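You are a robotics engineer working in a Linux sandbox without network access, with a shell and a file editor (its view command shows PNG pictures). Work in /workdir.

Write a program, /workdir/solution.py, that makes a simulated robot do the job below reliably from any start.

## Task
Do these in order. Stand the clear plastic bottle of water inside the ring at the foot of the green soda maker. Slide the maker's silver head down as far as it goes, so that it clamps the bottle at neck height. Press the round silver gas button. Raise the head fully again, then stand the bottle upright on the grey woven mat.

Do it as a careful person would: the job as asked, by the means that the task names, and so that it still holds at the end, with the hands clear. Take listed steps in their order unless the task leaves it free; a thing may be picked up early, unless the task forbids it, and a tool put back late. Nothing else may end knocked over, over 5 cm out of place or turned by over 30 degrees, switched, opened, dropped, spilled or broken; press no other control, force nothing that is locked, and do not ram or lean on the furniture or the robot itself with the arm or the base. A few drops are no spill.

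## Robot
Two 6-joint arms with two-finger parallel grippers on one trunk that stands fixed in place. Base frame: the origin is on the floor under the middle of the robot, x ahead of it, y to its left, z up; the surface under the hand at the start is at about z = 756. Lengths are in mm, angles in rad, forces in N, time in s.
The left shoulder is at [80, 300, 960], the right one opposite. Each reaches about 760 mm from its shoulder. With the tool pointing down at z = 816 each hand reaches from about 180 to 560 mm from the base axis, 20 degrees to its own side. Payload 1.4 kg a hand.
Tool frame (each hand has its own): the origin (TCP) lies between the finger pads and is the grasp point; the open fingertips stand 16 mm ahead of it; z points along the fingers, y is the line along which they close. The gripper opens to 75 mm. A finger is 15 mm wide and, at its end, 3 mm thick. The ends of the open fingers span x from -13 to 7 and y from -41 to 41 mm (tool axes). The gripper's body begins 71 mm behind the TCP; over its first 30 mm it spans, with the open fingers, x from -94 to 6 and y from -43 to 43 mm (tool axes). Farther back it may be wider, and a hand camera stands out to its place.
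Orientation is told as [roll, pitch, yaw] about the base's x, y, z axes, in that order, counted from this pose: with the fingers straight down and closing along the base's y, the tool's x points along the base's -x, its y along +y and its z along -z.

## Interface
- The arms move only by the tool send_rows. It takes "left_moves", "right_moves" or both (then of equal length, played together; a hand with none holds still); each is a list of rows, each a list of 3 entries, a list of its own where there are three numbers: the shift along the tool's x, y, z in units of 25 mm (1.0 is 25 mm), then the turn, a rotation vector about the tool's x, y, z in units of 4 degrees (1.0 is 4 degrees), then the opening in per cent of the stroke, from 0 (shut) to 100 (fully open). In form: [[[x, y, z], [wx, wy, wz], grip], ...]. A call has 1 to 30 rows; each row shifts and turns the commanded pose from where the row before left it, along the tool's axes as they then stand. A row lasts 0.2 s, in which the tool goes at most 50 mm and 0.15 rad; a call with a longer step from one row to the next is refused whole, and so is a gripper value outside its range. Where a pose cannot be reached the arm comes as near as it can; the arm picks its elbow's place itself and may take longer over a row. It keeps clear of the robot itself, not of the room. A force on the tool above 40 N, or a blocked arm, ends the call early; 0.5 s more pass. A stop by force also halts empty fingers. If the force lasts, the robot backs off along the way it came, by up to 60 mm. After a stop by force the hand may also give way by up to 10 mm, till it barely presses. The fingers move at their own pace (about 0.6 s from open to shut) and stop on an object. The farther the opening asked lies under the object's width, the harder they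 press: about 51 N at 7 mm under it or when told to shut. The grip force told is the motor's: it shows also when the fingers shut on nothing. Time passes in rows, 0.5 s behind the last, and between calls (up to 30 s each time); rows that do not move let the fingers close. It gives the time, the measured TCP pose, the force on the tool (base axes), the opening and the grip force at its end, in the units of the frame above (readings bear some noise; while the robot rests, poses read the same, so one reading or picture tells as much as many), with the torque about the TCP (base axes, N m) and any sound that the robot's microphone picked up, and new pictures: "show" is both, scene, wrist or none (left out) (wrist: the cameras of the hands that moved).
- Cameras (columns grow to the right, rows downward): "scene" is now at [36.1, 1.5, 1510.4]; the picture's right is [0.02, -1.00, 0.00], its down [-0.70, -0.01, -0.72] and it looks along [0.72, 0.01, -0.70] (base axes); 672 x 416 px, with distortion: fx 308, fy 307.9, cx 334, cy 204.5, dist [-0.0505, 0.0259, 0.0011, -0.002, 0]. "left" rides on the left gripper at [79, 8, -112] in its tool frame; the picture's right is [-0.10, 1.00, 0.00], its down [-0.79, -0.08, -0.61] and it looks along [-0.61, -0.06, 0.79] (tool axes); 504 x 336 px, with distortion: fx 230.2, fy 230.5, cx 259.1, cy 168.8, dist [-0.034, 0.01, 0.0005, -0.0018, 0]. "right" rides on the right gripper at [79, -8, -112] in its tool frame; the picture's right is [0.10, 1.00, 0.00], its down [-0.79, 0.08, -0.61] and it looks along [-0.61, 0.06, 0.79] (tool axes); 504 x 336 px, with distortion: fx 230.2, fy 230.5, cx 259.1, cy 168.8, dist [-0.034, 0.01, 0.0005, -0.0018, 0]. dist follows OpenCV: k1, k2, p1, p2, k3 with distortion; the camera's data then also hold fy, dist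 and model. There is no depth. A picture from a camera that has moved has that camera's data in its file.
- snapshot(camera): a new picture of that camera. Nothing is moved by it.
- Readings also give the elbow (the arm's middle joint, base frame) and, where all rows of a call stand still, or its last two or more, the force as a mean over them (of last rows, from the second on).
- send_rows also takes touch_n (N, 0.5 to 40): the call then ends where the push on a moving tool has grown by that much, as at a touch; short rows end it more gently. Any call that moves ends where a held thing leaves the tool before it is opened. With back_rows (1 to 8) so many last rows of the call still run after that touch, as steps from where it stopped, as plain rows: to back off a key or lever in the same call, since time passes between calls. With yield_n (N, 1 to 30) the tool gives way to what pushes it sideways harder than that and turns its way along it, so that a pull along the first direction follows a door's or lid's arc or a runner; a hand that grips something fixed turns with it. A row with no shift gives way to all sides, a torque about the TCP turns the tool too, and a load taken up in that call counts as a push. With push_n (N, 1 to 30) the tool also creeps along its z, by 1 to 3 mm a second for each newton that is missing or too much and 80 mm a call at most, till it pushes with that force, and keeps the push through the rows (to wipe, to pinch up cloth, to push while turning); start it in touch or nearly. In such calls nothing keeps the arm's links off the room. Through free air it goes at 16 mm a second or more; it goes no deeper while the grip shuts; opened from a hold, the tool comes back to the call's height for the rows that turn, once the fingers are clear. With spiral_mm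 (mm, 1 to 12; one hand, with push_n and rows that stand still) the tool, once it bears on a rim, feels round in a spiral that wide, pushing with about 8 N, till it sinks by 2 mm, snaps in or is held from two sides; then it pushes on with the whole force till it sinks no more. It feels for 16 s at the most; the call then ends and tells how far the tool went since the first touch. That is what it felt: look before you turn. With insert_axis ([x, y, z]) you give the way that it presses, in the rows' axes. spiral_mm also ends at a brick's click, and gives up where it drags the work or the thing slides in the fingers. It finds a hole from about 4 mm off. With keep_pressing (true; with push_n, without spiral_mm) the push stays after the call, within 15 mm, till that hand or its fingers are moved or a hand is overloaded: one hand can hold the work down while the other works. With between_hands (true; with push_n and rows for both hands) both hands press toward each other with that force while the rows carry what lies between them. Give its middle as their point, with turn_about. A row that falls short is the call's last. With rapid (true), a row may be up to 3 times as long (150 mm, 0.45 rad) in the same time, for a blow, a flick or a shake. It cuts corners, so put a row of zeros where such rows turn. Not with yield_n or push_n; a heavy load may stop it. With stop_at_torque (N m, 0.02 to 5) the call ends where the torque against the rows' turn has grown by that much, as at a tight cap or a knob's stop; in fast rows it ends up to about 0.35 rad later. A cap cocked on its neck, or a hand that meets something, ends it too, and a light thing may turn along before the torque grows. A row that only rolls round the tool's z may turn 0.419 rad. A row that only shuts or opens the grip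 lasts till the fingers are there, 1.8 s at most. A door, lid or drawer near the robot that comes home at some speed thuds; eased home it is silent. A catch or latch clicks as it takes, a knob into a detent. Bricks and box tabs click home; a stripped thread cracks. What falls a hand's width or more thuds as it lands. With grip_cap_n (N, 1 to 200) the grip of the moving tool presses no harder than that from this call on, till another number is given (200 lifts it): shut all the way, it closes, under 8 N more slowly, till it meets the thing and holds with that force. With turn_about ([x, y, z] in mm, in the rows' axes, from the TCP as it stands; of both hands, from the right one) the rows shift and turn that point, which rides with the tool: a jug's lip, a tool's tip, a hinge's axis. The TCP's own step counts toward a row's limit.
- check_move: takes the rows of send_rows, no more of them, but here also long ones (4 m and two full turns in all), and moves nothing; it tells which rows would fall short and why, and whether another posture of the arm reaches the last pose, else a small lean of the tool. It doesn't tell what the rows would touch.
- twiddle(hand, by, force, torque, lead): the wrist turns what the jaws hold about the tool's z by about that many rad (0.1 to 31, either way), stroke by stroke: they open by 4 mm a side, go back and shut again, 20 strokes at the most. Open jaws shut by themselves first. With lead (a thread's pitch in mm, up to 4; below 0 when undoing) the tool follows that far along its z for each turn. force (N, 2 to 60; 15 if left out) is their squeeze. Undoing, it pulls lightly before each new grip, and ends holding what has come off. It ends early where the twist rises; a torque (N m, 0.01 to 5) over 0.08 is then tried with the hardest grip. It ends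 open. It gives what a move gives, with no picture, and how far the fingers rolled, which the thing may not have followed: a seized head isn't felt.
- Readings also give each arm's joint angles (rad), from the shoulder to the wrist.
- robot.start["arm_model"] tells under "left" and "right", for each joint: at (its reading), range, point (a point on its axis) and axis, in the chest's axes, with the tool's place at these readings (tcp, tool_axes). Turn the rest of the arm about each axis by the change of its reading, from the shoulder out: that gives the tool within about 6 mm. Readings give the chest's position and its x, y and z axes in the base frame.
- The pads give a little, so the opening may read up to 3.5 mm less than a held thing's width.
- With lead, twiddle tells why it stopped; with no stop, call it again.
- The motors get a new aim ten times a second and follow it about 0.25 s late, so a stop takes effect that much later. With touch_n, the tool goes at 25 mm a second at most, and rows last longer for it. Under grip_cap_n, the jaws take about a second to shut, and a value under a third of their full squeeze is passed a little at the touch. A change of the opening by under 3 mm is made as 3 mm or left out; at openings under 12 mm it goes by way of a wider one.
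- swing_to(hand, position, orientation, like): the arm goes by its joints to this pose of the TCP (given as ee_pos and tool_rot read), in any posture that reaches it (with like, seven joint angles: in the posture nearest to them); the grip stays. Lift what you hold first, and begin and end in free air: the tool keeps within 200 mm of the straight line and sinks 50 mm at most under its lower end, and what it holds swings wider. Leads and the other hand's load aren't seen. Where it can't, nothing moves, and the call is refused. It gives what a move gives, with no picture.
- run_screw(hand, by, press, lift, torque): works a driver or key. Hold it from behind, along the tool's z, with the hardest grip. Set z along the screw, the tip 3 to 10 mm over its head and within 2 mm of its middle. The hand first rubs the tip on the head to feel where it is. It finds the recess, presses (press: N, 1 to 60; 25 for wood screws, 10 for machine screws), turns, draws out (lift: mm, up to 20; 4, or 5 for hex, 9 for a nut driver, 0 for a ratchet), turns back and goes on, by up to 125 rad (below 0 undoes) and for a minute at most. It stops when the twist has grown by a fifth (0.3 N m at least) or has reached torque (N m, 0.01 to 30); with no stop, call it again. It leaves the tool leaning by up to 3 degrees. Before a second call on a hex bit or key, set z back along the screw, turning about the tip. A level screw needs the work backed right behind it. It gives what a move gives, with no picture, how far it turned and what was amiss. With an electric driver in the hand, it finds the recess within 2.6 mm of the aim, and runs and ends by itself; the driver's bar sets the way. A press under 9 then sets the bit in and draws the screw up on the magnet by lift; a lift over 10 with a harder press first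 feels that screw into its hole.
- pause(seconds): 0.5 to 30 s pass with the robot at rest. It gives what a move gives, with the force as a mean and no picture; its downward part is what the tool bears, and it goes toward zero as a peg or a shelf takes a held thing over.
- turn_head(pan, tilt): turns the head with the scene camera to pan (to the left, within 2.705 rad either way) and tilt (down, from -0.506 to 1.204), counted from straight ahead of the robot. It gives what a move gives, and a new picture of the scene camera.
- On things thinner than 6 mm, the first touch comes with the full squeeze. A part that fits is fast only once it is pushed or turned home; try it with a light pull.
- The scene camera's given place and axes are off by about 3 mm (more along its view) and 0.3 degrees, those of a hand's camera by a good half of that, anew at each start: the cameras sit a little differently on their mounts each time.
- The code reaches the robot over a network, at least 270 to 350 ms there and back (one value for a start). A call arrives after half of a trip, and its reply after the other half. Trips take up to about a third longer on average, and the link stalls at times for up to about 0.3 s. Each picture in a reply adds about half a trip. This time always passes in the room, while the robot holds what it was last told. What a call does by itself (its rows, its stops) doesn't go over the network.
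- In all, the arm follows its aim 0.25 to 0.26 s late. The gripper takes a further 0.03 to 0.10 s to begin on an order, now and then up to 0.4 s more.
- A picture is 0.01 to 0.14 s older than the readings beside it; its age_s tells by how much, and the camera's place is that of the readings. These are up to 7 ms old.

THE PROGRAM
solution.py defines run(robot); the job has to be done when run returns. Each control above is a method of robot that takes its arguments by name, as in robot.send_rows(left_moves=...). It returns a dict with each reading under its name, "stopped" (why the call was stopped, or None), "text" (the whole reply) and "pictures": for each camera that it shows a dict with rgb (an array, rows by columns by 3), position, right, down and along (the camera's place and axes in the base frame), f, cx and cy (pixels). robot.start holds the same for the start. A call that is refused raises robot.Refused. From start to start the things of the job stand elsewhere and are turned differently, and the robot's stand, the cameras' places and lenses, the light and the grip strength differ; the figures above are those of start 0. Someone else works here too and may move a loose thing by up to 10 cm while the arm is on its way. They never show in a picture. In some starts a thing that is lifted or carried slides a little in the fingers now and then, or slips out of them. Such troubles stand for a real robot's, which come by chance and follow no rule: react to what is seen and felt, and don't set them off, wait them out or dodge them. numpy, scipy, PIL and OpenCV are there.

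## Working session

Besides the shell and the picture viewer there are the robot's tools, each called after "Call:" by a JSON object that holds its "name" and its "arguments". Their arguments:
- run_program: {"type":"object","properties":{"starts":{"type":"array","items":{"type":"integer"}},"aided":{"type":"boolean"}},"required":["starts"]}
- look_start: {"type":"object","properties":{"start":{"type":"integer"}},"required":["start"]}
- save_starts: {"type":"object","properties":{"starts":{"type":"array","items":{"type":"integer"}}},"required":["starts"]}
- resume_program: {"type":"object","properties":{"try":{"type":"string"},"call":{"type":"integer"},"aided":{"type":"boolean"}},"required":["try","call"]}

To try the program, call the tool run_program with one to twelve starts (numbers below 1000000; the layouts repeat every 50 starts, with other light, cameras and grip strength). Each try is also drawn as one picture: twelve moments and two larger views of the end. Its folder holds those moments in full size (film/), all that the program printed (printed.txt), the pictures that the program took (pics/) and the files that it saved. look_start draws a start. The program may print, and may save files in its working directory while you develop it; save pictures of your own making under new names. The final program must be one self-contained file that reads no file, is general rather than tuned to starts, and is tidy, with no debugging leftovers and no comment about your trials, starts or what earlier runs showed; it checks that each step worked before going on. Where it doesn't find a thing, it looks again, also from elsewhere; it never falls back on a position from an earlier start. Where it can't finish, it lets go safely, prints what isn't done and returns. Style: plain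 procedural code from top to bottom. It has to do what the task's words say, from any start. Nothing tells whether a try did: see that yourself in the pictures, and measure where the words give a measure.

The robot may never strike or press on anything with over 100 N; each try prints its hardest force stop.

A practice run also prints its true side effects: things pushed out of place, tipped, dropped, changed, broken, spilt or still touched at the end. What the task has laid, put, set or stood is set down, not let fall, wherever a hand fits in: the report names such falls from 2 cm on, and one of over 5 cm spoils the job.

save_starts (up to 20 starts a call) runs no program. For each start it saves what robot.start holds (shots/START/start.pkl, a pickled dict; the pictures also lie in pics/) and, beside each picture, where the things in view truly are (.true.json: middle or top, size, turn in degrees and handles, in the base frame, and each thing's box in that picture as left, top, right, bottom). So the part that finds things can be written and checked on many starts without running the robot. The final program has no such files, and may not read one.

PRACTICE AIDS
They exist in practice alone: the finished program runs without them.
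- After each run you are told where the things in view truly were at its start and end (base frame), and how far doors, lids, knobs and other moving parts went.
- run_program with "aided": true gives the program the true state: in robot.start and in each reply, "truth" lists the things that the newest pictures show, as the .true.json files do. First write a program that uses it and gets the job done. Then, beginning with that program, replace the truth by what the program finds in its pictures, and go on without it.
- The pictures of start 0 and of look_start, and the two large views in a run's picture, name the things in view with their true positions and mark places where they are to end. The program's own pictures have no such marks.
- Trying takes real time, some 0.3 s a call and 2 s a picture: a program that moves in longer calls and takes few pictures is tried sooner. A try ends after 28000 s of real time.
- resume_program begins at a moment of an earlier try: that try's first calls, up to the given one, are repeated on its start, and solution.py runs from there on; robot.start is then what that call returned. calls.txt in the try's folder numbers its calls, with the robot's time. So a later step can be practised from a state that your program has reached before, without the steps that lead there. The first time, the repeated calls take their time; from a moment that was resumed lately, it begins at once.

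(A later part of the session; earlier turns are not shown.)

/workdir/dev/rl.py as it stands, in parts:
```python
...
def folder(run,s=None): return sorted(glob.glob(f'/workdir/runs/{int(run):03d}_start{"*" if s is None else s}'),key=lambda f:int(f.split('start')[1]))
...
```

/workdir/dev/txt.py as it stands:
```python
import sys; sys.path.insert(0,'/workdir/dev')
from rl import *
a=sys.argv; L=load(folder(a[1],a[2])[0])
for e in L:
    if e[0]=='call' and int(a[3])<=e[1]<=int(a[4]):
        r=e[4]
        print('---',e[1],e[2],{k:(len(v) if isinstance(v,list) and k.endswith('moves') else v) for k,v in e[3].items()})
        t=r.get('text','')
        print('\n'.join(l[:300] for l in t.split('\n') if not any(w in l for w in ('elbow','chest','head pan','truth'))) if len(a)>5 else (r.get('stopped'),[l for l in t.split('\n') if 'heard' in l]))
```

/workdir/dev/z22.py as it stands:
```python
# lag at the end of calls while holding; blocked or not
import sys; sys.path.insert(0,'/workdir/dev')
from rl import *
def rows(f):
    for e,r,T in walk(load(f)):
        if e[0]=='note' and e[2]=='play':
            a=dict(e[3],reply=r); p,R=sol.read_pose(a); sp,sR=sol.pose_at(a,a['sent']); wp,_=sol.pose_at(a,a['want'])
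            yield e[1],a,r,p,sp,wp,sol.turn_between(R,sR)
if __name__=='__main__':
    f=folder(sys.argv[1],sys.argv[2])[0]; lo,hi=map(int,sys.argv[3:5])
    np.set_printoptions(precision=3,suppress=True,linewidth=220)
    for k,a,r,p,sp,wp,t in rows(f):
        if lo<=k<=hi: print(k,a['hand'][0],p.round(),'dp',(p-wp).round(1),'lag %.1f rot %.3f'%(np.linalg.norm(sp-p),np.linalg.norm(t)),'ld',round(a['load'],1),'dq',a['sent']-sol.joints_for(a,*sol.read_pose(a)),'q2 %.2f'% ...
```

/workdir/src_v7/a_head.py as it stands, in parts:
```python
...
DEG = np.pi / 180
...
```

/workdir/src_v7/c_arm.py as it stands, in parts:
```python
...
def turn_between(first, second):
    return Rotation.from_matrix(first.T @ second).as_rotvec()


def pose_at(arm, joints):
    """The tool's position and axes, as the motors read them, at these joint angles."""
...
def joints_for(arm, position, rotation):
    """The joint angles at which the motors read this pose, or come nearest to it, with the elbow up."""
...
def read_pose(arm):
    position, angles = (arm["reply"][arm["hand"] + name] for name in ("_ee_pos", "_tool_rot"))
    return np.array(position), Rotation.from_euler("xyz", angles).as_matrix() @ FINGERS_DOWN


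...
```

```bash
cd /workdir; python dev/z22.py 030 29 20 100; python dev/txt.py 030 29 26 32 v | cut -c1-400
```

```text
22 r [ 387. -166. 1006.] dp [0.7 0.3 0.3] lag 1.9 rot 0.007 ld 0.0 dq [-0.     0.006 -0.009  0.013  0.004 -0.007] q2 2.78 
24 r [ 400. -145. 1010.] dp [ 0.7 -0.2  1.1] lag 2.1 rot 0.003 ld 0.0 dq [ 0.003  0.009 -0.007 -0.003 -0.004  0.004] q2 2.74 
25 r [ 400. -144. 1011.] dp [1.1 0.5 2.1] lag 1.6 rot 0.006 ld 0.0 dq [ 0.002  0.009 -0.003 -0.007 -0.005  0.005] q2 2.74 
27 r [ 403. -145. 1025.] dp [ 3.5 -0.9 -0.8] lag 46.1 rot 0.172 ld 6.2 dq [-0.001 -0.042 -0.035 -0.099  0.009  0.005] q2 2.67 
28 r [ 398. -146. 1012.] dp [ -1.4  -1.5 -13.8] lag 57.1 rot 0.227 ld 6.2 dq [-0.004 -0.044 -0.038 -0.152  0.019  0.01 ] q2 2.68 stopped in row 2 (right hand): the arm was blocked
29 r [ 397. -145. 1013.] dp [ -1.7  -1.  -13.3] lag 64.8 rot 0.270 ld 6.8 dq [ 0.003 -0.039 -0.047 -0.177  0.006 -0.008] q2 2.67 stopped in row 7 (right hand): the arm was blocked
30 r [ 401. -143. 1061.] dp [ 1.7  0.8 34.5] lag 20.9 rot 0.067 ld 7.4 dq [-0.003 -0.019 -0.03  -0.014 -0.003 -0.006] q2 2.67 
31 r [ 396. -145. 1013.] dp [ -3.5  -0.7 -13.6] lag 38.0 rot 0.167 ld 7.4 dq [-0.003 -0.013 -0.03  -0.114 -0.004 -0.013] q2 2.70 stopped in row 2 (right hand): the arm was blocked
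32 r [ 384. -145. 1012.] dp [1.5 0.4 1.9] lag 4.2 rot 0.012 ld 0.0 dq [ 0.001 -0.018  0.009  0.025  0.004 -0.01 ] q2 2.81 stopped in row 4 (right hand): the arm was blocked
33 r [ 384. -146. 1012.] dp [ 0.9 -0.4  2.4] lag 1.4 rot 0.004 ld 0.0 dq [-0.003 -0.002  0.003 -0.001  0.007  0.002] q2 2.80 
34 r [ 384. -146. 1011.] dp [ 0.9 -0.6  1.7] lag 0.7 rot 0.002 ld 0.0 dq [ 0.    -0.001 -0.001  0.     0.001  0.001] q2 2.80 
35 r [ 384. -146. 1011.] dp [ 0.  -0.2 -0.8] lag 0.8 rot 0.002 ld 0.0 dq [ 0.    -0.002 -0.001  0.001  0.001  0.001] q2 2.80 
36 r [ 360. -179. 1010.] dp [-0.9 -0.3 -1.6] lag 2.4 rot 0.006 ld 0.0 dq [-0.003 -0.008  0.002 -0.005  0.005  0.01 ] q2 2.89 
38 r [ 361. -179. 1008.] dp [-0.7  0.3 -3.5] lag 3.6 rot 0.009 ld 0.0 dq [-0.001 -0.003 -0.004 -0.008  0.     0.008] q2 2.88 
39 r [ 360. -180. 1155.] dp [-1.7 -0.9 -1. ] lag 6.3 rot 0.006 ld 0.0 dq [ 0.004  0.    -0.021  0.015 -0.002 -0.   ] q2 2.40 
40 r [ 444. -325. 1302.] dp [  82.8 -146.2  146.3] lag 1.5 rot 0.013 ld 0.0 dq [ 0.004  0.006 -0.02   0.022 -0.012  0.004] q2 1.60 
44 r [ 483. -211. 1128.] dp [-0.1 -1.6  6.6] lag 6.8 rot 0.018 ld 0.0 dq [ 0.001  0.011  0.008 -0.004  0.014 -0.01 ] q2 1.96 
45 r [ 483. -210. 1127.] dp [-0.3 -1.1  6.4] lag 6.5 rot 0.016 ld 0.0 dq [-0.     0.011  0.008 -0.004  0.013 -0.01 ] q2 1.96 
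47 r [ 454. -213. 1155.] dp [ 0.3 -0.7 -1.6] lag 2.7 rot 0.012 ld 0.0 dq [-0.002 -0.01   0.008 -0.01  -0.     0.001] q2 2.09 
49 r [ 454. -214. 1155.] dp [ 0.1 -0.8 -1.4] lag 2.4 rot 0.012 ld 0.0 dq [-0.001 -0.01   0.008 -0.01  -0.004  0.001] q2 2.09 
50 r [ 355. -205. 1154.] dp [-0.4 -0.1 -0. ] lag 1.7 rot 0.002 ld 0.0 dq [-0.002 -0.007  0.008 -0.008  0.002  0.006] q2 2.44 
52 r [ 354. -205. 1008.] dp [-1.3  0.2  0.9] lag 5.2 rot 0.015 ld 0.0 dq [-0.003  0.027  0.008 -0.028  0.003  0.008] q2 2.92 
55 r [ 373. -169. 1005.] dp [ 1.1 -0.5 -0.6] lag 1.6 rot 0.007 ld 0.0 dq [ 0.006  0.005 -0.003 -0.002 -0.007 -0.006] q2 2.83 
57 r [ 387. -148. 1010.] dp [ 1.8 -1.   2. ] lag 2.0 rot 0.010 ld 0.0 dq [ 0.006  0.01  -0.003 -0.009 -0.005  0.01 ] q2 2.79 
58 r [ 385. -146. 1009.] dp [0.2 0.2 0.7] lag 4.2 rot 0.018 ld 0.0 dq [ 0.003  0.013  0.006 -0.012 -0.003  0.013] q2 2.80 
59 r [ 384. -145. 1008.] dp [-0.6  1.3  0.6] lag 3.8 rot 0.015 ld 0.0 dq [ 0.003  0.005  0.004  0.005 -0.008  0.   ] q2 2.80 
61 r [ 385. -148. 1012.] dp [  0.   -2.2 -13.3] lag 58.0 rot 0.235 ld 6.2 dq [ 0.002 -0.035 -0.044 -0.156  0.011  0.001] q2 2.72 stopped in row 7 (right hand): the arm was blocked
62 r [ 387. -147. 1042.] dp [ 2.1 -1.1 17.1] lag 33.1 rot 0.125 ld 6.8 dq [-0.    -0.024 -0.036 -0.06   0.003 -0.006] q2 2.72 
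63 r [ 387. -148. 1032.] dp [ 1.6 -1.4  7. ] lag 21.4 rot 0.087 ld 6.8 dq [ 0.008 -0.009 -0.025 -0.044 -0.003 -0.01 ] q2 2.73 
64 r [ 384. -147. 1012.] dp [ -1.2  -0.7 -13.8] lag 38.1 rot 0.169 ld 6.8 dq [ 0.01  -0.024 -0.027 -0.104 -0.004 -0.017] q2 2.74 stopped in row 2 (right hand): the arm was blocked
65 r [ 387. -146. 1050.] dp [ 2.   0.3 24.7] lag 29.5 rot 0.115 ld 7.4 dq [ 0.001 -0.015 -0.03  -0.068  0.    -0.002] q2 2.72 
66 r [ 386. -146. 1033.] dp [ 0.6 -0.2  7. ] lag 15.9 rot 0.074 ld 7.4 dq [ 0.001  0.002 -0.01  -0.064 -0.007 -0.002] q2 2.74 
70 r [ 456. -236. 1055.] dp [ 4.2  0.8 29.2] lag 8.7 rot 0.065 ld 7.4 dq [-0.009 -0.004 -0.013 -0.     0.003 -0.047] q2 2.46 
71 r [ 452. -236. 1066.] dp [ 0.7  0.5 20.6] lag 15.5 rot 0.084 ld 6.2 dq [-0.005 -0.021 -0.028  0.018  0.003 -0.054] q2 2.43 
72 r [ 452. -237. 1056.] dp [ 0.8  0.2 11.1] lag 6.5 rot 0.059 ld 6.2 dq [-0.004 -0.005 -0.015  0.029 -0.    -0.067] q2 2.44 
73 r [ 453. -236. 1053.] dp [1.5 0.6 7.5] lag 4.9 rot 0.053 ld 6.2 dq [-0.006 -0.013 -0.004  0.028 -0.002 -0.062] q2 2.45 
76 r [ 453. -236. 1052.] dp [1.4 0.6 7.3] lag 5.0 rot 0.055 ld 6.2 dq [-0.006 -0.012 -0.004  0.024 -0.002 -0.061] q2 2.45 
77 r [ 453. -237. 1052.] dp [ 1.3 -0.4  7. ] lag 7.5 rot 0.068 ld 6.2 dq [-0.004 -0.024  0.     0.014 -0.006 -0.058] q2 2.46 
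78 r [ 452. -237. 1052.] dp [0.1 0.2 6.6] lag 9.6 rot 0.071 ld 6.2 dq [-0.002 -0.03  -0.003  0.022 -0.01  -0.059] q2 2.46 
79 r [ 451. -237. 1053.] dp [-0.4  0.2  7.6] lag 11.2 rot 0.078 ld 6.2 dq [-0.001 -0.029 -0.008  0.019 -0.011 -0.061] q2 2.46 
81 r [ 446. -249. 1054.] dp [1.1 0.2 9. ] lag 8.7 rot 0.075 ld 6.2 dq [-0.006 -0.032 -0.002  0.027  0.004 -0.068] q2 2.47 
82 r [ 445. -249. 1054.] dp [-0.1  0.4  8.4] lag 8.0 rot 0.069 ld 6.2 dq [-0.006 -0.029 -0.006  0.032  0.006 -0.066] q2 2.47 
83 r [ 444. -249. 1055.] dp [-0.6 -0.   9.9] lag 6.4 rot 0.067 ld 6.2 dq [-0.004 -0.025 -0.012  0.053  0.005 -0.082] q2 2.47 
84 r [ 444. -249. 1054.] dp [-0.5  0.6  8.8] lag 9.1 rot 0.073 ld 6.2 dq [-0.002 -0.024 -0.017  0.041  0.006 -0.073] q2 2.46 
86 r [ 442. -249. 1054.] dp [0.1 0.9 9. ] lag 8.3 rot 0.073 ld 6.2 dq [-0.006 -0.029 -0.006  0.031  0.007 -0.068] q2 2.48 
87 r [ 442. -250. 1054.] dp [-0.8  0.1  8.3] lag 7.8 rot 0.068 ld 6.2 dq [-0.004 -0.031 -0.01   0.048  0.004 -0.075] q2 2.48 
88 r [ 442. -249. 1054.] dp [-0.7  0.5  8.5] lag 10.6 rot 0.081 ld 6.2 dq [-0.    -0.03  -0.014  0.036 -0.002 -0.074] q2 2.47 
89 r [ 442. -250. 1055.] dp [-0.5  0.2  9.6] lag 9.6 rot 0.074 ld 6.2 dq [ 0.002 -0.029 -0.015  0.049 -0.006 -0.079] q2 2.47 
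91 r [ 508. -150. 1035.] dp [ -2.8   1.9 -10.9] lag 56.1 rot 0.253 ld 6.2 dq [ 0.    -0.013 -0.038 -0.192 -0.029 -0.009] q2 2.25 stopped in row 13 (right hand): the arm was blocke
92 r [ 511. -152. 1035.] dp [  0.2  -0.6 -11.3] lag 59.0 rot 0.224 ld 6.8 dq [-0.003 -0.039 -0.044 -0.136 -0.022 -0.004] q2 2.25 stopped in row 7 (right hand): the arm was blocked
93 r [ 508. -152. 1043.] dp [-3.  -0.3 -4.1] lag 64.9 rot 0.240 ld 7.4 dq [ 0.002 -0.045 -0.056 -0.131 -0.022 -0.009] q2 2.24 stopped in row 8 (right hand): the arm was blocked
94 r [ 502. -151. 1036.] dp [ -1.2   0.3 -10.8] lag 56.2 rot 0.206 ld 6.2 dq [ 0.002 -0.054 -0.031 -0.116 -0.023 -0.005] q2 2.30 stopped in row 7 (right hand): the arm was blocked
95 r [ 500. -152. 1041.] dp [-2.8 -0.8 -5.7] lag 61.7 rot 0.232 ld 6.8 dq [-0.002 -0.037 -0.055 -0.138 -0.017 -0.002] q2 2.27 stopped in row 7 (right hand): the arm was blocked
96 r [ 502. -151. 1040.] dp [-0.8  0.5 -7.2] lag 59.7 rot 0.228 ld 7.4 dq [ 0.001 -0.035 -0.05  -0.14  -0.017 -0.002] q2 2.27 stopped in row 8 (right hand): the arm was blocked
99 r [ 492. -155. 1056.] dp [-10.6  -4.5 -99.4] lag 106.5 rot 0.311 ld 0.0 dq [-0.004 -0.038 -0.151 -0.153  0.043  0.045] q2 2.05 stopped in row 5 (right hand): the arm was blocked
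100 r [ 429. -162. 1036.] dp [  4.3   3.  -10.5] lag 43.5 rot 0.206 ld 6.2 dq [-0.008 -0.055  0.001 -0.129 -0.023 -0.025] q2 2.63 stopped in row 15 (right hand): the arm was blocke
--- 26 snapshot {'camera': 'scene'}
taken
--- 27 send_rows {'right_moves': 7, 'show': 'none'}
time_s: 48.2
left_ee_pos: [328.7, 577.2, 1301.4]
left_tool_rot: [2.873, -1.557, -2.074]
left_ft_force: [1.2, 1.1, 0.8]
left_torque: [-0.03, 0.05, -0.01]
left_width: 75.0
left_grasp_force: 0.1
left_joint angles: [-0.801, -0.342, 0.0, 1.595, 0.305, 1.569, -0.003]
right_ee_pos: [402.6, -145.1, 1025.3]
right_tool_rot: [-2.109, -1.438, 3.037]
right_ft_force: [2.8, 0.3, -12.2]
right_torque: [-0.05, -0.18, -0.13]
right_width: 44.0
right_grasp_force: 51.2
right_joint angles: [0.093, -0.154, 0.0, 2.709, -1.086, 0.735, -0.038]
right joints allow a turn about the tool's z of: [1.92, -1.745]
--- 28 send_rows {'right_moves': 2, 'show': 'none'}
time_s: 49.9
left_ee_pos: [328.7, 577.3, 1301.3]
left_tool_rot: [2.817, -1.557, -2.018]
left_ft_force: [-0.4, 0.0, -1.3]
left_torque: [-0.02, 0.01, -0.03]
left_width: 75.0
left_grasp_force: 0.1
left_joint angles: [-0.801, -0.342, 0.0, 1.595, 0.305, 1.571, -0.005]
right_ee_pos: [397.7, -145.7, 1012.3]
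right_tool_rot: [-1.944, -1.496, 2.881]
right_ft_force: [0.2, -0.2, -2.8]
right_torque: [-0.04, -0.01, -0.06]
right_width: 43.9
right_grasp_force: 51.2
right_joint angles: [0.091, -0.155, 0.0, 2.719, -1.035, 0.724, -0.04]
right joints allow a turn about the tool's z of: [2.094, -1.92]
stops so far: 1
stopped in row 2 (right hand): the arm was blocked; the commanded pose is now the measured one
--- 29 send_rows {'right_moves': 7, 'show': 'none'}
time_s: 52.8
left_ee_pos: [328.7, 577.2, 1301.3]
left_tool_rot: [2.833, -1.557, -2.031]
left_ft_force: [-0.2, 0.0, -0.1]
left_torque: [0.0, 0.02, -0.04]
left_width: 75.0
left_grasp_force: 0.1
left_joint angles: [-0.801, -0.342, 0.0, 1.595, 0.305, 1.571, -0.003]
right_ee_pos: [397.4, -145.2, 1013.0]
right_tool_rot: [-2.021, -1.508, 2.957]
right_ft_force: [0.3, 1.4, -3.5]
right_torque: [-0.03, -0.14, -0.09]
right_width: 43.9
right_grasp_force: 50.5
right_joint angles: [0.091, -0.161, 0.0, 2.717, -1.028, 0.726, -0.026]
right joints allow a turn about the tool's z of: [1.92, -1.92]
stops so far: 2
stopped in row 7 (right hand): the arm was blocked; the commanded pose is now the measured one
--- 30 send_rows {'right_moves': 8, 'show': 'none'}
time_s: 55.4
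left_ee_pos: [328.7, 577.2, 1301.3]
left_tool_rot: [2.833, -1.557, -2.031]
left_ft_force: [-0.2, -1.0, -0.2]
left_torque: [-0.04, -0.01, 0.0]
left_width: 75.0
left_grasp_force: 0.1
left_joint angles: [-0.801, -0.342, 0.0, 1.595, 0.305, 1.571, -0.003]
right_ee_pos: [400.8, -143.4, 1061.1]
right_tool_rot: [-2.213, -1.288, -3.126]
right_ft_force: [3.3, -0.7, -11.6]
right_torque: [0.05, 0.0, -0.04]
right_width: 43.9
right_grasp_force: 51.4
right_joint angles: [0.093, -0.183, 0.0, 2.697, -1.197, 0.716, -0.033]
right joints allow a turn about the tool's z of: [1.571, -1.396]
stops so far: 2
--- 31 send_rows {'right_moves': 2, 'show': 'none'}
time_s: 57.2
left_ee_pos: [328.7, 577.2, 1301.3]
left_tool_rot: [2.833, -1.557, -2.033]
left_ft_force: [0.0, -0.4, -0.7]
left_torque: [0.02, -0.02, -0.02]
left_width: 75.0
left_grasp_force: 0.1
left_joint angles: [-0.801, -0.342, 0.0, 1.595, 0.305, 1.571, -0.003]
right_ee_pos: [395.6, -144.9, 1013.0]
right_tool_rot: [-2.054, -1.499, 2.998]
right_ft_force: [-0.4, 0.6, -2.7]
right_torque: [-0.01, 0.04, -0.03]
right_width: 43.9
right_grasp_force: 51.2
right_joint angles: [0.089, -0.155, 0.0, 2.724, -1.051, 0.714, -0.024]
right joints allow a turn about the tool's z of: [1.92, -1.745]
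stops so far: 3
stopped in row 2 (right hand): the arm was blocked; the commanded pose is now the measured one
--- 32 send_rows {'right_moves': 4, 'show': 'none'}
time_s: 59.4
left_ee_pos: [328.7, 577.2, 1301.3]
left_tool_rot: [2.833, -1.557, -2.033]
left_ft_force: [0.2, 0.2, -0.8]
left_torque: [-0.01, 0.0, -0.01]
left_width: 75.0
left_grasp_force: 0.0
left_joint angles: [-0.801, -0.342, 0.0, 1.595, 0.305, 1.571, -0.003]
right_ee_pos: [384.4, -145.0, 1011.5]
right_tool_rot: [-2.178, -1.428, 3.119]
right_ft_force: [0.5, 0.0, -1.7]
right_torque: [0.11, -0.1, -0.02]
right_width: 43.9
right_grasp_force: 51.1
right_joint angles: [0.093, -0.148, 0.0, 2.803, -1.208, 0.723, -0.024]
right joints allow a turn about the tool's z of: [1.745, -1.396]
stops so far: 4
stopped in row 4 (right hand): the arm was blocked; the commanded pose is now the measured one
```

```bash
cd /workdir; python dev/z22.py 030 129 20 70; cat dev/z23.py; cat dev/z28.py; cat dev/rl.py
```

```text
21 r [ 356. -200. 1005.] dp [-2.   0.1 -3.9] lag 2.6 rot 0.019 ld 0.0 dq [ 0.005  0.     0.005 -0.027 -0.008  0.003] q2 2.92 
24 r [ 388. -159. 1013.] dp [ 0.2 -0.1  0.7] lag 2.7 rot 0.008 ld 0.0 dq [ 0.004  0.006 -0.009  0.014 -0.004 -0.006] q2 2.79 
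26 r [ 399. -140. 1017.] dp [-1.2  0.2  1.9] lag 3.7 rot 0.009 ld 0.0 dq [ 0.003  0.013 -0.012  0.004 -0.008  0.004] q2 2.75 
27 r [ 400. -139. 1017.] dp [-0.1  0.7  1.8] lag 2.6 rot 0.006 ld 0.0 dq [ 0.002  0.013 -0.006 -0.009 -0.007  0.004] q2 2.75 
29 r [ 401. -142. 1032.] dp [ 1.4 -1.9 -1.3] lag 47.9 rot 0.176 ld 6.2 dq [-0.002 -0.035 -0.041 -0.104  0.005  0.007] q2 2.69 
33 r [ 452. -231. 1036.] dp [ 2.6 -1.1  3.1] lag 28.1 rot 0.119 ld 6.2 dq [-0.006 -0.012 -0.034 -0.086  0.004  0.014] q2 2.49 
34 r [ 452. -231. 1054.] dp [ 2.9 -1.   0.5] lag 35.9 rot 0.145 ld 6.2 dq [-0.007 -0.03  -0.034 -0.094  0.006  0.014] q2 2.45 
37 r [ 452. -231. 1054.] dp [ 2.9 -1.1  0.6] lag 35.8 rot 0.145 ld 6.2 dq [-0.007 -0.03  -0.034 -0.094  0.006  0.014] q2 2.45 
38 r [ 451. -231. 1055.] dp [ 1.2 -0.8  1.5] lag 32.1 rot 0.137 ld 6.2 dq [-0.006 -0.02  -0.033 -0.1    0.009  0.018] q2 2.45 
40 r [ 445. -247. 1052.] dp [ 0.7 -1.1 -1.1] lag 23.9 rot 0.112 ld 6.2 dq [-0.004 -0.015 -0.018 -0.094 -0.001  0.017] q2 2.47 
42 r [ 512. -147. 1042.] dp [ -0.6  -1.6 -12.4] lag 59.0 rot 0.230 ld 6.2 dq [ 0.007 -0.028 -0.046 -0.154 -0.026 -0.002] q2 2.24 stopped in row 14 (right hand): the arm was blocke
43 r [ 512. -146. 1042.] dp [ -0.6  -0.8 -12.3] lag 71.2 rot 0.257 ld 6.8 dq [ 0.002 -0.049 -0.054 -0.155 -0.015  0.002] q2 2.23 stopped in row 7 (right hand): the arm was blocked
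44 r [ 512. -146. 1045.] dp [-1.4 -0.1 -9.4] lag 72.4 rot 0.270 ld 7.4 dq [-0.005 -0.044 -0.054 -0.174 -0.013  0.003] q2 2.23 stopped in row 8 (right hand): the arm was blocked
45 r [ 499. -147. 1043.] dp [ -2.6   0.  -10.9] lag 58.0 rot 0.211 ld 6.2 dq [-0.003 -0.047 -0.038 -0.121 -0.023 -0.004] q2 2.31 stopped in row 7 (right hand): the arm was blocked
46 r [ 499. -148. 1051.] dp [-3.3 -0.5 -3.6] lag 61.4 rot 0.224 ld 6.8 dq [ 0.    -0.038 -0.056 -0.125 -0.02  -0.005] q2 2.29 stopped in row 7 (right hand): the arm was blocked
47 r [ 502. -147. 1047.] dp [ 0.4 -0.1 -7.2] lag 62.1 rot 0.232 ld 7.4 dq [ 0.002 -0.039 -0.048 -0.139 -0.024 -0.005] q2 2.28 stopped in row 8 (right hand): the arm was blocked
50 r [ 492. -152. 1064.] dp [-10.7  -4.7 -98.9] lag 106.1 rot 0.309 ld 0.0 dq [ 0.001 -0.036 -0.146 -0.155  0.024  0.041] q2 2.06 stopped in row 5 (right hand): the arm was blocked
51 r [ 430. -160. 1044.] dp [  4.1   3.2 -10.5] lag 46.2 rot 0.199 ld 6.2 dq [-0.01  -0.057 -0.004 -0.127 -0.019 -0.011] q2 2.63 stopped in row 15 (right hand): the arm was blocke
52 r [ 424. -163. 1051.] dp [-1.5  0.3 -3.6] lag 48.1 rot 0.202 ld 6.8 dq [-0.002 -0.043 -0.028 -0.117 -0.031 -0.015] q2 2.62 stopped in row 7 (right hand): the arm was blocked
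53 r [ 424. -163. 1054.] dp [-1.6  0.1 -0.1] lag 53.0 rot 0.213 ld 7.4 dq [-0.    -0.025 -0.048 -0.137 -0.02  -0.002] q2 2.60 stopped in row 8 (right hand): the arm was blocked
56 r [ 413. -163. 1124.] dp [-11.5   0.  -38.2] lag 45.2 rot 0.151 ld 0.0 dq [ 0.001  0.023 -0.079 -0.098 -0.006  0.004] q2 2.34 stopped in row 5 (right hand): the arm was blocked
57 r [ 402. -154. 1017.] dp [10.8 -1.   0.2] lag 13.0 rot 0.012 ld 0.0 dq [ 0.008 -0.034  0.045  0.002 -0.003 -0.002] q2 2.82 stopped in row 24 (right hand): the arm was blocke
58 r [ 395. -155. 1018.] dp [ 3.7 -1.6  1.1] lag 8.0 rot 0.029 ld 0.0 dq [ 0.002 -0.017  0.013  0.016  0.021  0.007] q2 2.82 
59 r [ 395. -155. 1017.] dp [ 4.2 -2.1  0.5] lag 0.9 rot 0.004 ld 0.0 dq [ 0.001 -0.005 -0.001  0.007  0.002  0.002] q2 2.81 
60 r [ 396. -156. 1018.] dp [ 1.6 -0.9 -0.5] lag 1.9 rot 0.009 ld 0.0 dq [-0.001 -0.005  0.     0.005  0.009  0.003] q2 2.81 
61 r [ 370. -186. 1016.] dp [ 0.1  0.9 -1.8] lag 3.6 rot 0.011 ld 0.0 dq [-0.01  -0.006  0.007 -0.019  0.015  0.012] q2 2.90 
63 r [ 370. -186. 1017.] dp [ 0.1  0.5 -0.6] lag 0.8 rot 0.007 ld 0.0 dq [-0.005  0.003 -0.003 -0.004  0.009  0.01 ] q2 2.89 
64 r [ 370. -184. 1163.] dp [0.2 2.  0.3] lag 5.7 rot 0.007 ld 0.0 dq [-0.011 -0.008 -0.01   0.007  0.012  0.006] q2 2.42 
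65 r [ 443. -327. 1304.] dp [  73.2 -140.1  141.5] lag 1.2 rot 0.008 ld 0.0 dq [-0.001  0.002 -0.005  0.007 -0.003 -0.004] q2 1.60 
69 r [ 468. -209. 1126.] dp [-0.5  0.5  5.5] lag 5.5 rot 0.014 ld 0.0 dq [-0.006  0.01   0.01  -0.01   0.018 -0.009] q2 2.02 
70 r [ 468. -209. 1126.] dp [-0.5  0.3  5.4] lag 5.4 rot 0.016 ld 0.0 dq [-0.006  0.011  0.007 -0.007  0.02  -0.011] q2 2.02 
# helper hand trace
import sys; sys.path.insert(0,'/workdir/dev')
from rl import *
np.set_printoptions(precision=0,suppress=True,linewidth=220)
for run in sys.argv[1:]:
  for f in folder(run):
    on=False; o=[]; last=None; pushed=False
    for e,r,T in walk(load(f)):
        if e[0]!='note': continue
        _,k,tag,a,more=e
        if tag=='step': on=more['name']=='raise the head'
        if not on: continue
        if tag=='maker': m=more['maker']
        if tag=='plan' and len(more['rest'])==2: o.append('c%.1f/%.0f/%.0f'%(more['cost'],*more['rest'])); hh=None
        if tag=='sight' and a['hand']=='left': o.append('S%s%s%.2f'%(a['shift'].round(),(sol.turn_between(np.eye(3),a['turn'])/DEG).round(),more['score']))
        if tag=='play' and a['hand']=='left':
            a=dict(a,reply=r); p=sol.read_pose(a)[0]; last=(p-sol.pose_at(a,a['want'])[0],a['want'][2])
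        if tag=='forked': o.append('|rest dp%s q2 %.2f'%last)
        if tag=='push' and not pushed: pushed=True; o.append('push dp%s'%last[0])
    print(f[-12:],m['seat'][:2],*o)
# helper through and after the pushes
import sys; sys.path.insert(0,'/workdir/dev')
from z22 import *
np.set_printoptions(precision=0,suppress=True,linewidth=220)
for run in sys.argv[1:]:
  for f in folder(run):
    L=load(f); ks=[e[1] for e in L if e[0]=='note' and e[2]=='forked']
    if not ks: continue
    fork=[e[3]['hand'] for e in L if e[0]=='note' and e[2]=='forked'][0]
    o=[]
    for k,a,r,p,sp,wp,t in rows(f):
        if k>ks[0] and a['hand']!=fork and len(o)<12:
            if a['sent'][1]<-0.3: break
            o.append('%s%s'%((p-sp).round(),'B'+r['stopped'].split('(')[1][0] if r['stopped'] else ''))
    print(f[-12:],*o)
import pickle,sys,glob,json,cv2,numpy as np
import sol
from sol import DEG,UP
np.set_printoptions(precision=1,suppress=True,linewidth=220)
def folder(run,s=None): return sorted(glob.glob(f'/workdir/runs/{int(run):03d}_start{"*" if s is None else s}'),key=lambda f:int(f.split('start')[1]))
def load(f): return pickle.load(open(f+'/log.pkl','rb'))
def pictures(f,L,cam):
    """call number -> picture with rgb"""
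    fs=sorted(glob.glob(f'{f}/pics/*_{cam}.png')); cs=[e for e in L if e[0]=='call' and cam in e[4]['pictures']]
    return {e[1]:(e[4]['pictures'][cam],p) for e,p in zip(cs,fs)}
def pic(P,k):
    k=max(i for i in P if i<=k); c,p=P[k]; return dict(c,rgb=cv2.imread(p)[...,::-1].copy())
def walk(L):
    T={}; r={}
    for e in L:
        if e[0]=='call':
            if 'left_ee_pos' in e[4] or 'right_ee_pos' in e[4]: r={**r,**e[4]}
            if e[4]['pictures']:
                for t in e[4].get('truth') or []: T[t['name']]=t
        yield e,r,T
def fmt(v):
    if isinstance(v,dict) and 'seat' in v: return f"{v['seat'][:2]}/{v['yaw']/DEG:.1f}/{v['drop']:.0f}"
    if isinstance(v,tuple): return '('+' '.join(fmt(x) for x in v)+')'
    if isinstance(v,np.ndarray): return str(v) if abs(np.linalg.norm(v)-1)>1e-3 else 'ax'+str(v[:2]/DEG)
    if isinstance(v,(float,np.floating)): return f'{v:.2f}'
    return str(v)[:90]
def show(f,tags=None,lo=0,hi=9999):
    for e,r,T in walk(load(f)):
        if e[0]!='note' or not lo<=e[1]<=hi or (tags and e[2] not in tags) or (not tags and e[2]=='play'): continue
        _,k,tag,a,more=e; o=[k,f"{r['time_s']:.0f}s",tag]
        if a:
            a=dict(a,reply=r); p,R=sol.read_pose(a); wp,wR=sol.pose_at(a,a['want']); h=a['hand']
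            o+=[h[0].upper(),(p+a['shift']).round()]
            if tag=='play': o+=['dp',p-wp,'dR',sol.turn_between(wR,R)/DEG,f"ld{a['load']:.1f}",'F',r[h+'_ft_force'],'w',r[h+'_width'],(r['stopped'] or '')[:40]]
            if tag=='sight': o+=['sh',a['shift'].round(),'tn',sol.turn_between(np.eye(3),a['turn'])/DEG]
        o+=[f'{n}={fmt(v)}' for n,v in more.items() if not(tag=='sight' and n in('maker','foot'))]
        b=T.get('soda bottle'); s=T.get('soda maker bottle seat')
        if tag in('ring','seated','taken','hold','bottle','mat') and b and s: o+=['|TRUE b-s',np.array(b['centre'])[:2]-s['top'][:2],'tilt',b['tilt'],'z',b['foot_top_z'][0]]
        if tag=='maker' and s: o+=['|TRUE',s['top'],s['yaw']+90,T.get('soda maker head',{}).get('now')]
        print(*o)
if __name__=='__main__':
    a=sys.argv; show(folder(a[1],a[2])[0],a[3].split(',') if len(a)>3 and a[3]!='-' else None,*map(int,a[4:]))
```

```bash
cd /workdir; cat > dev/z35.py <<'E'
# lag at the end of holding calls, blocked or not, while the kept command is right
import sys; sys.path.insert(0,'/workdir/dev')
from z22 import *
np.set_printoptions(precision=3,suppress=True,linewidth=220)
out=[]
for run in sys.argv[1:]:
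  for f in folder(run):
    try: R=list(rows(f))
    except Exception as e: print(f,e); continue
    bad={'left':False,'right':False}
    for k,a,r,p,sp,wp,t in R:
        h=a['hand']
        if a['hold'] is None: bad[h]=False; continue
        if bad[h] or a['load']<5: 
            if r['stopped']: bad[h]=True
            continue
        st=bool(r['stopped'])
        if st:
            bad[h]=True; p=wp; t=sol.turn_between(sol.pose_at(a,a['want'])[1],sol.pose_at(a,a['sent'])[1]); dq=a['sent']-a['want']
        else: dq=a['sent']-sol.joints_for(a,*sol.read_pose(a))
        out.append((f[-14:],k,h[0],st,np.linalg.norm(sp-p),np.linalg.norm(t),np.linalg.norm(sp-p-a['shift']),dq,a['shift'].round(),(sol.turn_between(np.eye(3),a['turn'])/DEG).round(),a['want'],(r['stopped'] or '')[:60]))
pickle.dump(out,open('/tmp/z35.pkl','wb'))
def P(o): print(o[0],o[1],o[2],'STOP' if o[3] else '    ','lag %.1f rot %.3f true %.1f'%o[4:7],o[7],o[8],o[9],o[10].round(2),o[11])
print('stops'); [P(o) for o in out if o[3]]
ok=[o for o in out if not o[3]]; print(len(ok))
for name,key in (('lag',4),('rot',5),('true',6)):
    print('largest',name); [P(o) for o in sorted(ok,key=lambda o:-o[key])[:8]]
E
python dev/z35.py 22 23 24 25 26 27 28 29 30
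```

```text
/workdir/runs/022_start17 [Errno 2] No such file or directory: '/workdir/runs/022_start17/log.pkl'
stops
ns/023_start56 126 r STOP lag 52.2 rot 0.179 true 51.9 [-0.003 -0.046 -0.02  -0.115 -0.004  0.004] [-12. -13.   3.] [-1. -4.  2.] [ 0.23  0.41  2.17 -1.13  0.77  0.15] stopped in row 7 (right hand): the held thing left the tool;
ns/023_start85 143 l STOP lag 50.4 rot 0.170 true 70.3 [ 0.003 -0.049 -0.02  -0.102  0.014 -0.002] [ 18.  -3. -18.] [ 2.  1. -1.] [-0.42  0.57  1.89 -1.12 -0.96 -0.17] stopped in row 7 (left hand): the held thing left the tool; 
ns/023_start85 189 l STOP lag 47.0 rot 0.176 true 67.9 [ 0.003 -0.021 -0.02  -0.134  0.007  0.001] [ 18.  -2. -20.] [ 2.  1. -0.] [ 0.08  0.04  2.71 -1.25 -0.43 -0.05] stopped in row 4 (left hand): the arm was blocked; the comma
ns/024_start85 20 l STOP lag 48.8 rot 0.168 true 68.4 [ 0.003 -0.045 -0.021 -0.1    0.017  0.001] [ 18.  -3. -18.] [ 2.  1. -1.] [-0.42  0.57  1.89 -1.12 -0.96 -0.17] stopped in row 1 (left hand): the held thing left the tool; 
s/026_start108 26 r STOP lag 8.0 rot 0.047 true 13.8 [-0.006  0.006 -0.005 -0.045  0.019 -0.001] [-11.   1.   2.] [-1. -3. -1.] [-0.26 -0.26  2.8  -0.85  0.99 -0.05] stopped in row 1 (right hand): the held thing left the tool;
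s/026_start113 29 r STOP lag 29.3 rot 0.128 true 38.3 [ 0.003 -0.019 -0.034 -0.073  0.009 -0.003] [-5. -9. -7.] [2. 1. 0.] [-0.1   0.15  2.45 -0.97  1.16 -0.08] stopped in row 7 (right hand): the held thing left the tool;
s/026_start113 69 r STOP lag 48.5 rot 0.172 true 50.3 [ 0.003 -0.026 -0.038 -0.106 -0.011 -0.003] [-0. -7. -1.] [0. 1. 1.] [ 0.21  0.32  2.29 -1.16  0.75  0.05] stopped in row 8 (right hand): the held thing left the tool;
s/027_start117 25 l STOP lag 50.0 rot 0.180 true 63.1 [-0.003 -0.041 -0.037 -0.1    0.    -0.004] [ 11.  -0. -13.] [ 4.  1. -1.] [-0.82  0.18  2.45 -1.08  0.84 -0.05] stopped in row 7 (left hand): the held thing left the tool; 
s/027_start117 106 r STOP lag 72.8 rot 0.197 true 104.1 [-0.001 -0.059 -0.041 -0.096 -0.018 -0.   ] [ 22.  -4. -29.] [-6.  4.  1.] [ 1.1   1.    1.16 -0.81  0.9   0.08] stopped in row 7 (right hand): the arm was blocked; the comm
s/027_start117 139 r STOP lag 68.7 rot 0.187 true 101.1 [ 0.003 -0.058 -0.04  -0.087 -0.03   0.   ] [ 25.  -6. -29.] [-7.  0.  1.] [ 1.09  1.04  1.13 -0.93  0.97  0.2 ] stopped in row 7 (right hand): the arm was blocked; the comm
s/027_start122 132 l STOP lag 53.2 rot 0.170 true 51.4 [ 0.003 -0.051 -0.02  -0.102  0.007 -0.004] [-2.  8.  2.] [-1. -6. -1.] [-0.43  0.66  1.75 -0.98 -0.93 -0.21] stopped in row 7 (left hand): the held thing left the tool; 
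s/027_start123 142 r STOP lag 44.7 rot 0.164 true 50.9 [-0.003 -0.045 -0.018 -0.101 -0.014  0.001] [ 6. -1. -6.] [1. 3. 0.] [ 0.08  0.45  2.16 -1.25  0.97  0.13] stopped in row 6 (right hand): the held thing left the tool;
s/027_start123 173 l STOP lag 65.9 rot 0.197 true 100.3 [ 0.003 -0.061 -0.022 -0.119  0.011 -0.006] [ 19.  10. -32.] [ 4.  1. -4.] [-0.43  0.74  1.6  -1.05 -0.86 -0.21] stopped in row 2 (left hand): the arm was blocked; the comma
s/027_start167 84 r STOP lag 67.8 rot 0.185 true 93.7 [-0.002 -0.058 -0.04  -0.086 -0.017 -0.001] [ 14.   2. -25.] [-5.  4.  1.] [ 1.07  1.04  1.07 -0.75  1.03  0.08] stopped in row 7 (right hand): the arm was blocked; the comm
s/027_start167 116 r STOP lag 64.0 rot 0.175 true 90.2 [-0.001 -0.057 -0.039 -0.075 -0.033 -0.001] [ 16.  -1. -25.] [-8.  3. -0.] [ 1.06  1.13  0.97 -0.89  1.13  0.21] stopped in row 7 (right hand): the arm was blocked; the comm
s/027_start217 41 r STOP lag 59.4 rot 0.181 true 81.8 [ 0.003 -0.034 -0.042 -0.108 -0.009  0.005] [ 12. -10. -20.] [-2.  5. -0.] [ 0.85  1.19  0.68 -0.47  0.98  0.05] stopped in row 2 (right hand): the arm was blocked; the comm
s/027_start217 92 r STOP lag 55.3 rot 0.163 true 84.8 [ 0.003 -0.047 -0.011 -0.108 -0.02   0.004] [ 16. -12. -27.] [-3.  4.  0.] [ 0.86  1.17  0.76 -0.62  0.94  0.14] stopped in row 2 (right hand): the arm was blocked; the comm
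s/027_start217 145 r STOP lag 76.5 rot 0.201 true 101.6 [ 0.001 -0.069 -0.033 -0.104 -0.015  0.007] [ 15.  -7. -23.] [-3.  4.  0.] [ 0.84  1.25  0.61 -0.57  1.05  0.16] stopped in row 2 (right hand): the arm was blocked; the comm
s/028_start317 136 l STOP lag 51.7 rot 0.186 true 64.2 [ 0.003 -0.031 -0.027 -0.127 -0.006 -0.003] [  7.   1. -12.] [ 2.  1. -1.] [ 0.01 -0.77  3.01 -0.74  0.29 -0.02] stopped in row 6 (left hand): the arm was blocked; the comma
s/028_start417 138 l STOP lag 31.2 rot 0.117 true 46.9 [ 0.008 -0.003 -0.02  -0.098 -0.008 -0.008] [ -1.  -1. -16.] [ 1.  1. -4.] [ 0.3  -0.52  2.94 -0.95 -0.5  -0.05] stopped in row 1 (left hand): the held thing left the tool; 
ns/029_start11 179 l STOP lag 63.4 rot 0.187 true 78.4 [ 0.003 -0.056 -0.022 -0.109  0.014 -0.001] [  7.   6. -15.] [ 2.  4. -3.] [-0.49  0.85  1.44 -0.97 -0.87 -0.14] stopped in row 7 (left hand): the arm was blocked; the comma
ns/030_start29 28 r STOP lag 43.3 rot 0.167 true 93.3 [-0.005 -0.04  -0.031 -0.1    0.011  0.004] [ 42.   2. -41.] [-1.  9.  2.] [ 0.09 -0.16  2.71 -1.09  0.86 -0.03] stopped in row 2 (right hand): the arm was blocked; the comm
ns/030_start29 61 r STOP lag 44.8 rot 0.172 true 92.3 [ 0.003 -0.034 -0.038 -0.1   -0.011 -0.001] [ 42.   3. -40.] [-1.  9.  2.] [ 0.09 -0.22  2.76 -1.07  0.86 -0.04] stopped in row 7 (right hand): the arm was blocked; the comm
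ns/030_start29 137 r STOP lag 48.1 rot 0.182 true 99.7 [-0.003 -0.035 -0.039 -0.105 -0.003 -0.005] [ 43.   3. -44.] [-1.  9.  2.] [ 0.08 -0.22  2.75 -1.07  0.77 -0.03] stopped in row 7 (right hand): the arm was blocked; the comm
s/030_start115 135 l STOP lag 62.4 rot 0.182 true 61.6 [ 0.003 -0.056 -0.022 -0.107  0.008 -0.004] [-19.  18.   6.] [ 1. -5. -5.] [-0.41  0.86  1.43 -0.88 -0.86 -0.21] stopped in row 7 (left hand): the held thing left the tool; 
s/030_start129 42 r STOP lag 46.6 rot 0.177 true 98.5 [ 0.003 -0.025 -0.038 -0.109 -0.024 -0.004] [ 31.  -8. -48.] [-1.  8.  3.] [ 0.05  0.27  2.28 -1.25  0.86  0.12] stopped in row 14 (right hand): the arm was blocked; the com
s/030_start129 85 r STOP lag 43.6 rot 0.170 true 92.8 [-0.003 -0.034 -0.037 -0.098 -0.007 -0.   ] [ 31.  -6. -45.] [-1.  8.  2.] [ 0.04 -0.17  2.75 -1.17  0.87  0.02] stopped in row 7 (right hand): the arm was blocked; the comm
s/030_start129 129 r STOP lag 47.4 rot 0.176 true 97.0 [ 0.003 -0.025 -0.038 -0.111 -0.021 -0.   ] [ 30.  -6. -46.] [-1.  8.  2.] [ 0.06  0.25  2.28 -1.2   0.85  0.08] stopped in row 13 (right hand): the arm was blocked; the com
s/030_start134 149 l STOP lag 54.5 rot 0.170 true 53.6 [ 0.003 -0.053 -0.02  -0.099  0.009 -0.003] [-19.  11.   6.] [-1. -2. -4.] [-0.32  0.77  1.59 -0.95 -0.98 -0.16] stopped in row 5 (left hand): the held thing left the tool; 
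1375
largest lag
ns/023_start67 37 l      lag 116.4 rot 1.715 true 124.8 [-0.062  1.304  0.145  2.033  0.021  1.098] [12. -5.  2.] [ 3.  0. -1.] [-1.2   0.24  3.04  2.97  1.51  1.56] 
ns/023_start67 40 l      lag 99.9 rot 1.718 true 108.1 [-0.103  1.35   0.273  1.47   0.076  1.482] [12. -5.  2.] [ 3.  0. -1.] [-1.2   0.24  3.04  2.97  1.51  1.56] 
ns/023_start67 39 l      lag 99.9 rot 1.718 true 108.0 [-0.103  1.35   0.272  1.47   0.076  1.482] [12. -5.  2.] [ 3.  0. -1.] [-1.2   0.24  3.04  2.97  1.51  1.56] 
ns/023_start67 38 l      lag 99.8 rot 1.714 true 107.9 [-0.105  1.353  0.271  1.47   0.079  1.484] [12. -5.  2.] [ 3.  0. -1.] [-1.2   0.24  3.04  2.97  1.51  1.56] 
ns/023_start67 42 l      lag 96.6 rot 1.675 true 104.6 [ 0.097 -0.2    0.216 -0.216 -0.04   1.879] [12. -5.  2.] [ 3.  0. -1.] [-0.97 -1.98  3.08  0.51  1.34 -0.09] 
ns/023_start67 43 l      lag 92.0 rot 1.715 true 100.2 [ 0.067 -0.139  0.176 -0.16  -0.017  1.841] [12. -5.  2.] [ 3.  0. -1.] [-0.97 -1.98  3.08  0.51  1.34 -0.09] 
ns/023_start61 168 l      lag 74.6 rot 0.211 true 89.5 [ 0.    -0.072 -0.029 -0.111  0.017 -0.002] [ 10.   1. -14.] [ 1.  3. -1.] [-0.46  0.88  1.35 -0.92 -0.95 -0.16] 
uns/029_start9 151 l      lag 74.4 rot 0.208 true 66.9 [ 0.006 -0.064 -0.042 -0.108  0.013 -0.01 ] [-14.   8.  10.] [-0. -6. -2.] [-0.39  0.87  1.41 -0.86 -0.94 -0.22] 
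largest rot
ns/023_start67 39 l      lag 99.9 rot 1.718 true 108.0 [-0.103  1.35   0.272  1.47   0.076  1.482] [12. -5.  2.] [ 3.  0. -1.] [-1.2   0.24  3.04  2.97  1.51  1.56] 
ns/023_start67 40 l      lag 99.9 rot 1.718 true 108.1 [-0.103  1.35   0.273  1.47   0.076  1.482] [12. -5.  2.] [ 3.  0. -1.] [-1.2   0.24  3.04  2.97  1.51  1.56] 
ns/023_start67 37 l      lag 116.4 rot 1.715 true 124.8 [-0.062  1.304  0.145  2.033  0.021  1.098] [12. -5.  2.] [ 3.  0. -1.] [-1.2   0.24  3.04  2.97  1.51  1.56] 
ns/023_start67 43 l      lag 92.0 rot 1.715 true 100.2 [ 0.067 -0.139  0.176 -0.16  -0.017  1.841] [12. -5.  2.] [ 3.  0. -1.] [-0.97 -1.98  3.08  0.51  1.34 -0.09] 
ns/023_start67 38 l      lag 99.8 rot 1.714 true 107.9 [-0.105  1.353  0.271  1.47   0.079  1.484] [12. -5.  2.] [ 3.  0. -1.] [-1.2   0.24  3.04  2.97  1.51  1.56] 
ns/023_start67 34 l      lag 73.0 rot 1.681 true 68.5 [-0.06   1.173 -0.145  2.186 -0.107  1.394] [17. -6. -9.] [ 4.  1. -0.] [-1.25  0.12  2.9   2.72  1.49  2.05] 
ns/023_start67 42 l      lag 96.6 rot 1.675 true 104.6 [ 0.097 -0.2    0.216 -0.216 -0.04   1.879] [12. -5.  2.] [ 3.  0. -1.] [-0.97 -1.98  3.08  0.51  1.34 -0.09] 
ns/023_start67 33 l      lag 68.3 rot 1.180 true 64.7 [-0.058  0.397  0.326 -0.457 -0.161  4.841] [17. -6. -9.] [ 4.  1. -0.] [-1.25  0.12  2.9   2.72  1.49  2.05] 
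largest true
ns/023_start67 37 l      lag 116.4 rot 1.715 true 124.8 [-0.062  1.304  0.145  2.033  0.021  1.098] [12. -5.  2.] [ 3.  0. -1.] [-1.2   0.24  3.04  2.97  1.51  1.56] 
ns/023_start67 40 l      lag 99.9 rot 1.718 true 108.1 [-0.103  1.35   0.273  1.47   0.076  1.482] [12. -5.  2.] [ 3.  0. -1.] [-1.2   0.24  3.04  2.97  1.51  1.56] 
ns/023_start67 39 l      lag 99.9 rot 1.718 true 108.0 [-0.103  1.35   0.272  1.47   0.076  1.482] [12. -5.  2.] [ 3.  0. -1.] [-1.2   0.24  3.04  2.97  1.51  1.56] 
ns/023_start67 38 l      lag 99.8 rot 1.714 true 107.9 [-0.105  1.353  0.271  1.47   0.079  1.484] [12. -5.  2.] [ 3.  0. -1.] [-1.2   0.24  3.04  2.97  1.51  1.56] 
ns/023_start67 42 l      lag 96.6 rot 1.675 true 104.6 [ 0.097 -0.2    0.216 -0.216 -0.04   1.879] [12. -5.  2.] [ 3.  0. -1.] [-0.97 -1.98  3.08  0.51  1.34 -0.09] 
s/027_start123 172 l      lag 68.6 rot 0.203 true 103.0 [ 0.004 -0.064 -0.021 -0.123  0.009 -0.008] [ 19.  10. -32.] [ 4.  1. -4.] [-0.43  0.74  1.6  -1.05 -0.86 -0.21] 
ns/023_start67 43 l      lag 92.0 rot 1.715 true 100.2 [ 0.067 -0.139  0.176 -0.16  -0.017  1.841] [12. -5.  2.] [ 3.  0. -1.] [-0.97 -1.98  3.08  0.51  1.34 -0.09] 
s/030_start129 29 r      lag 47.9 rot 0.176 true 99.9 [-0.002 -0.035 -0.041 -0.104  0.005  0.007] [ 31.  -8. -48.] [-1.  8.  3.] [ 0.11 -0.16  2.72 -1.15  0.81  0.02] 
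```

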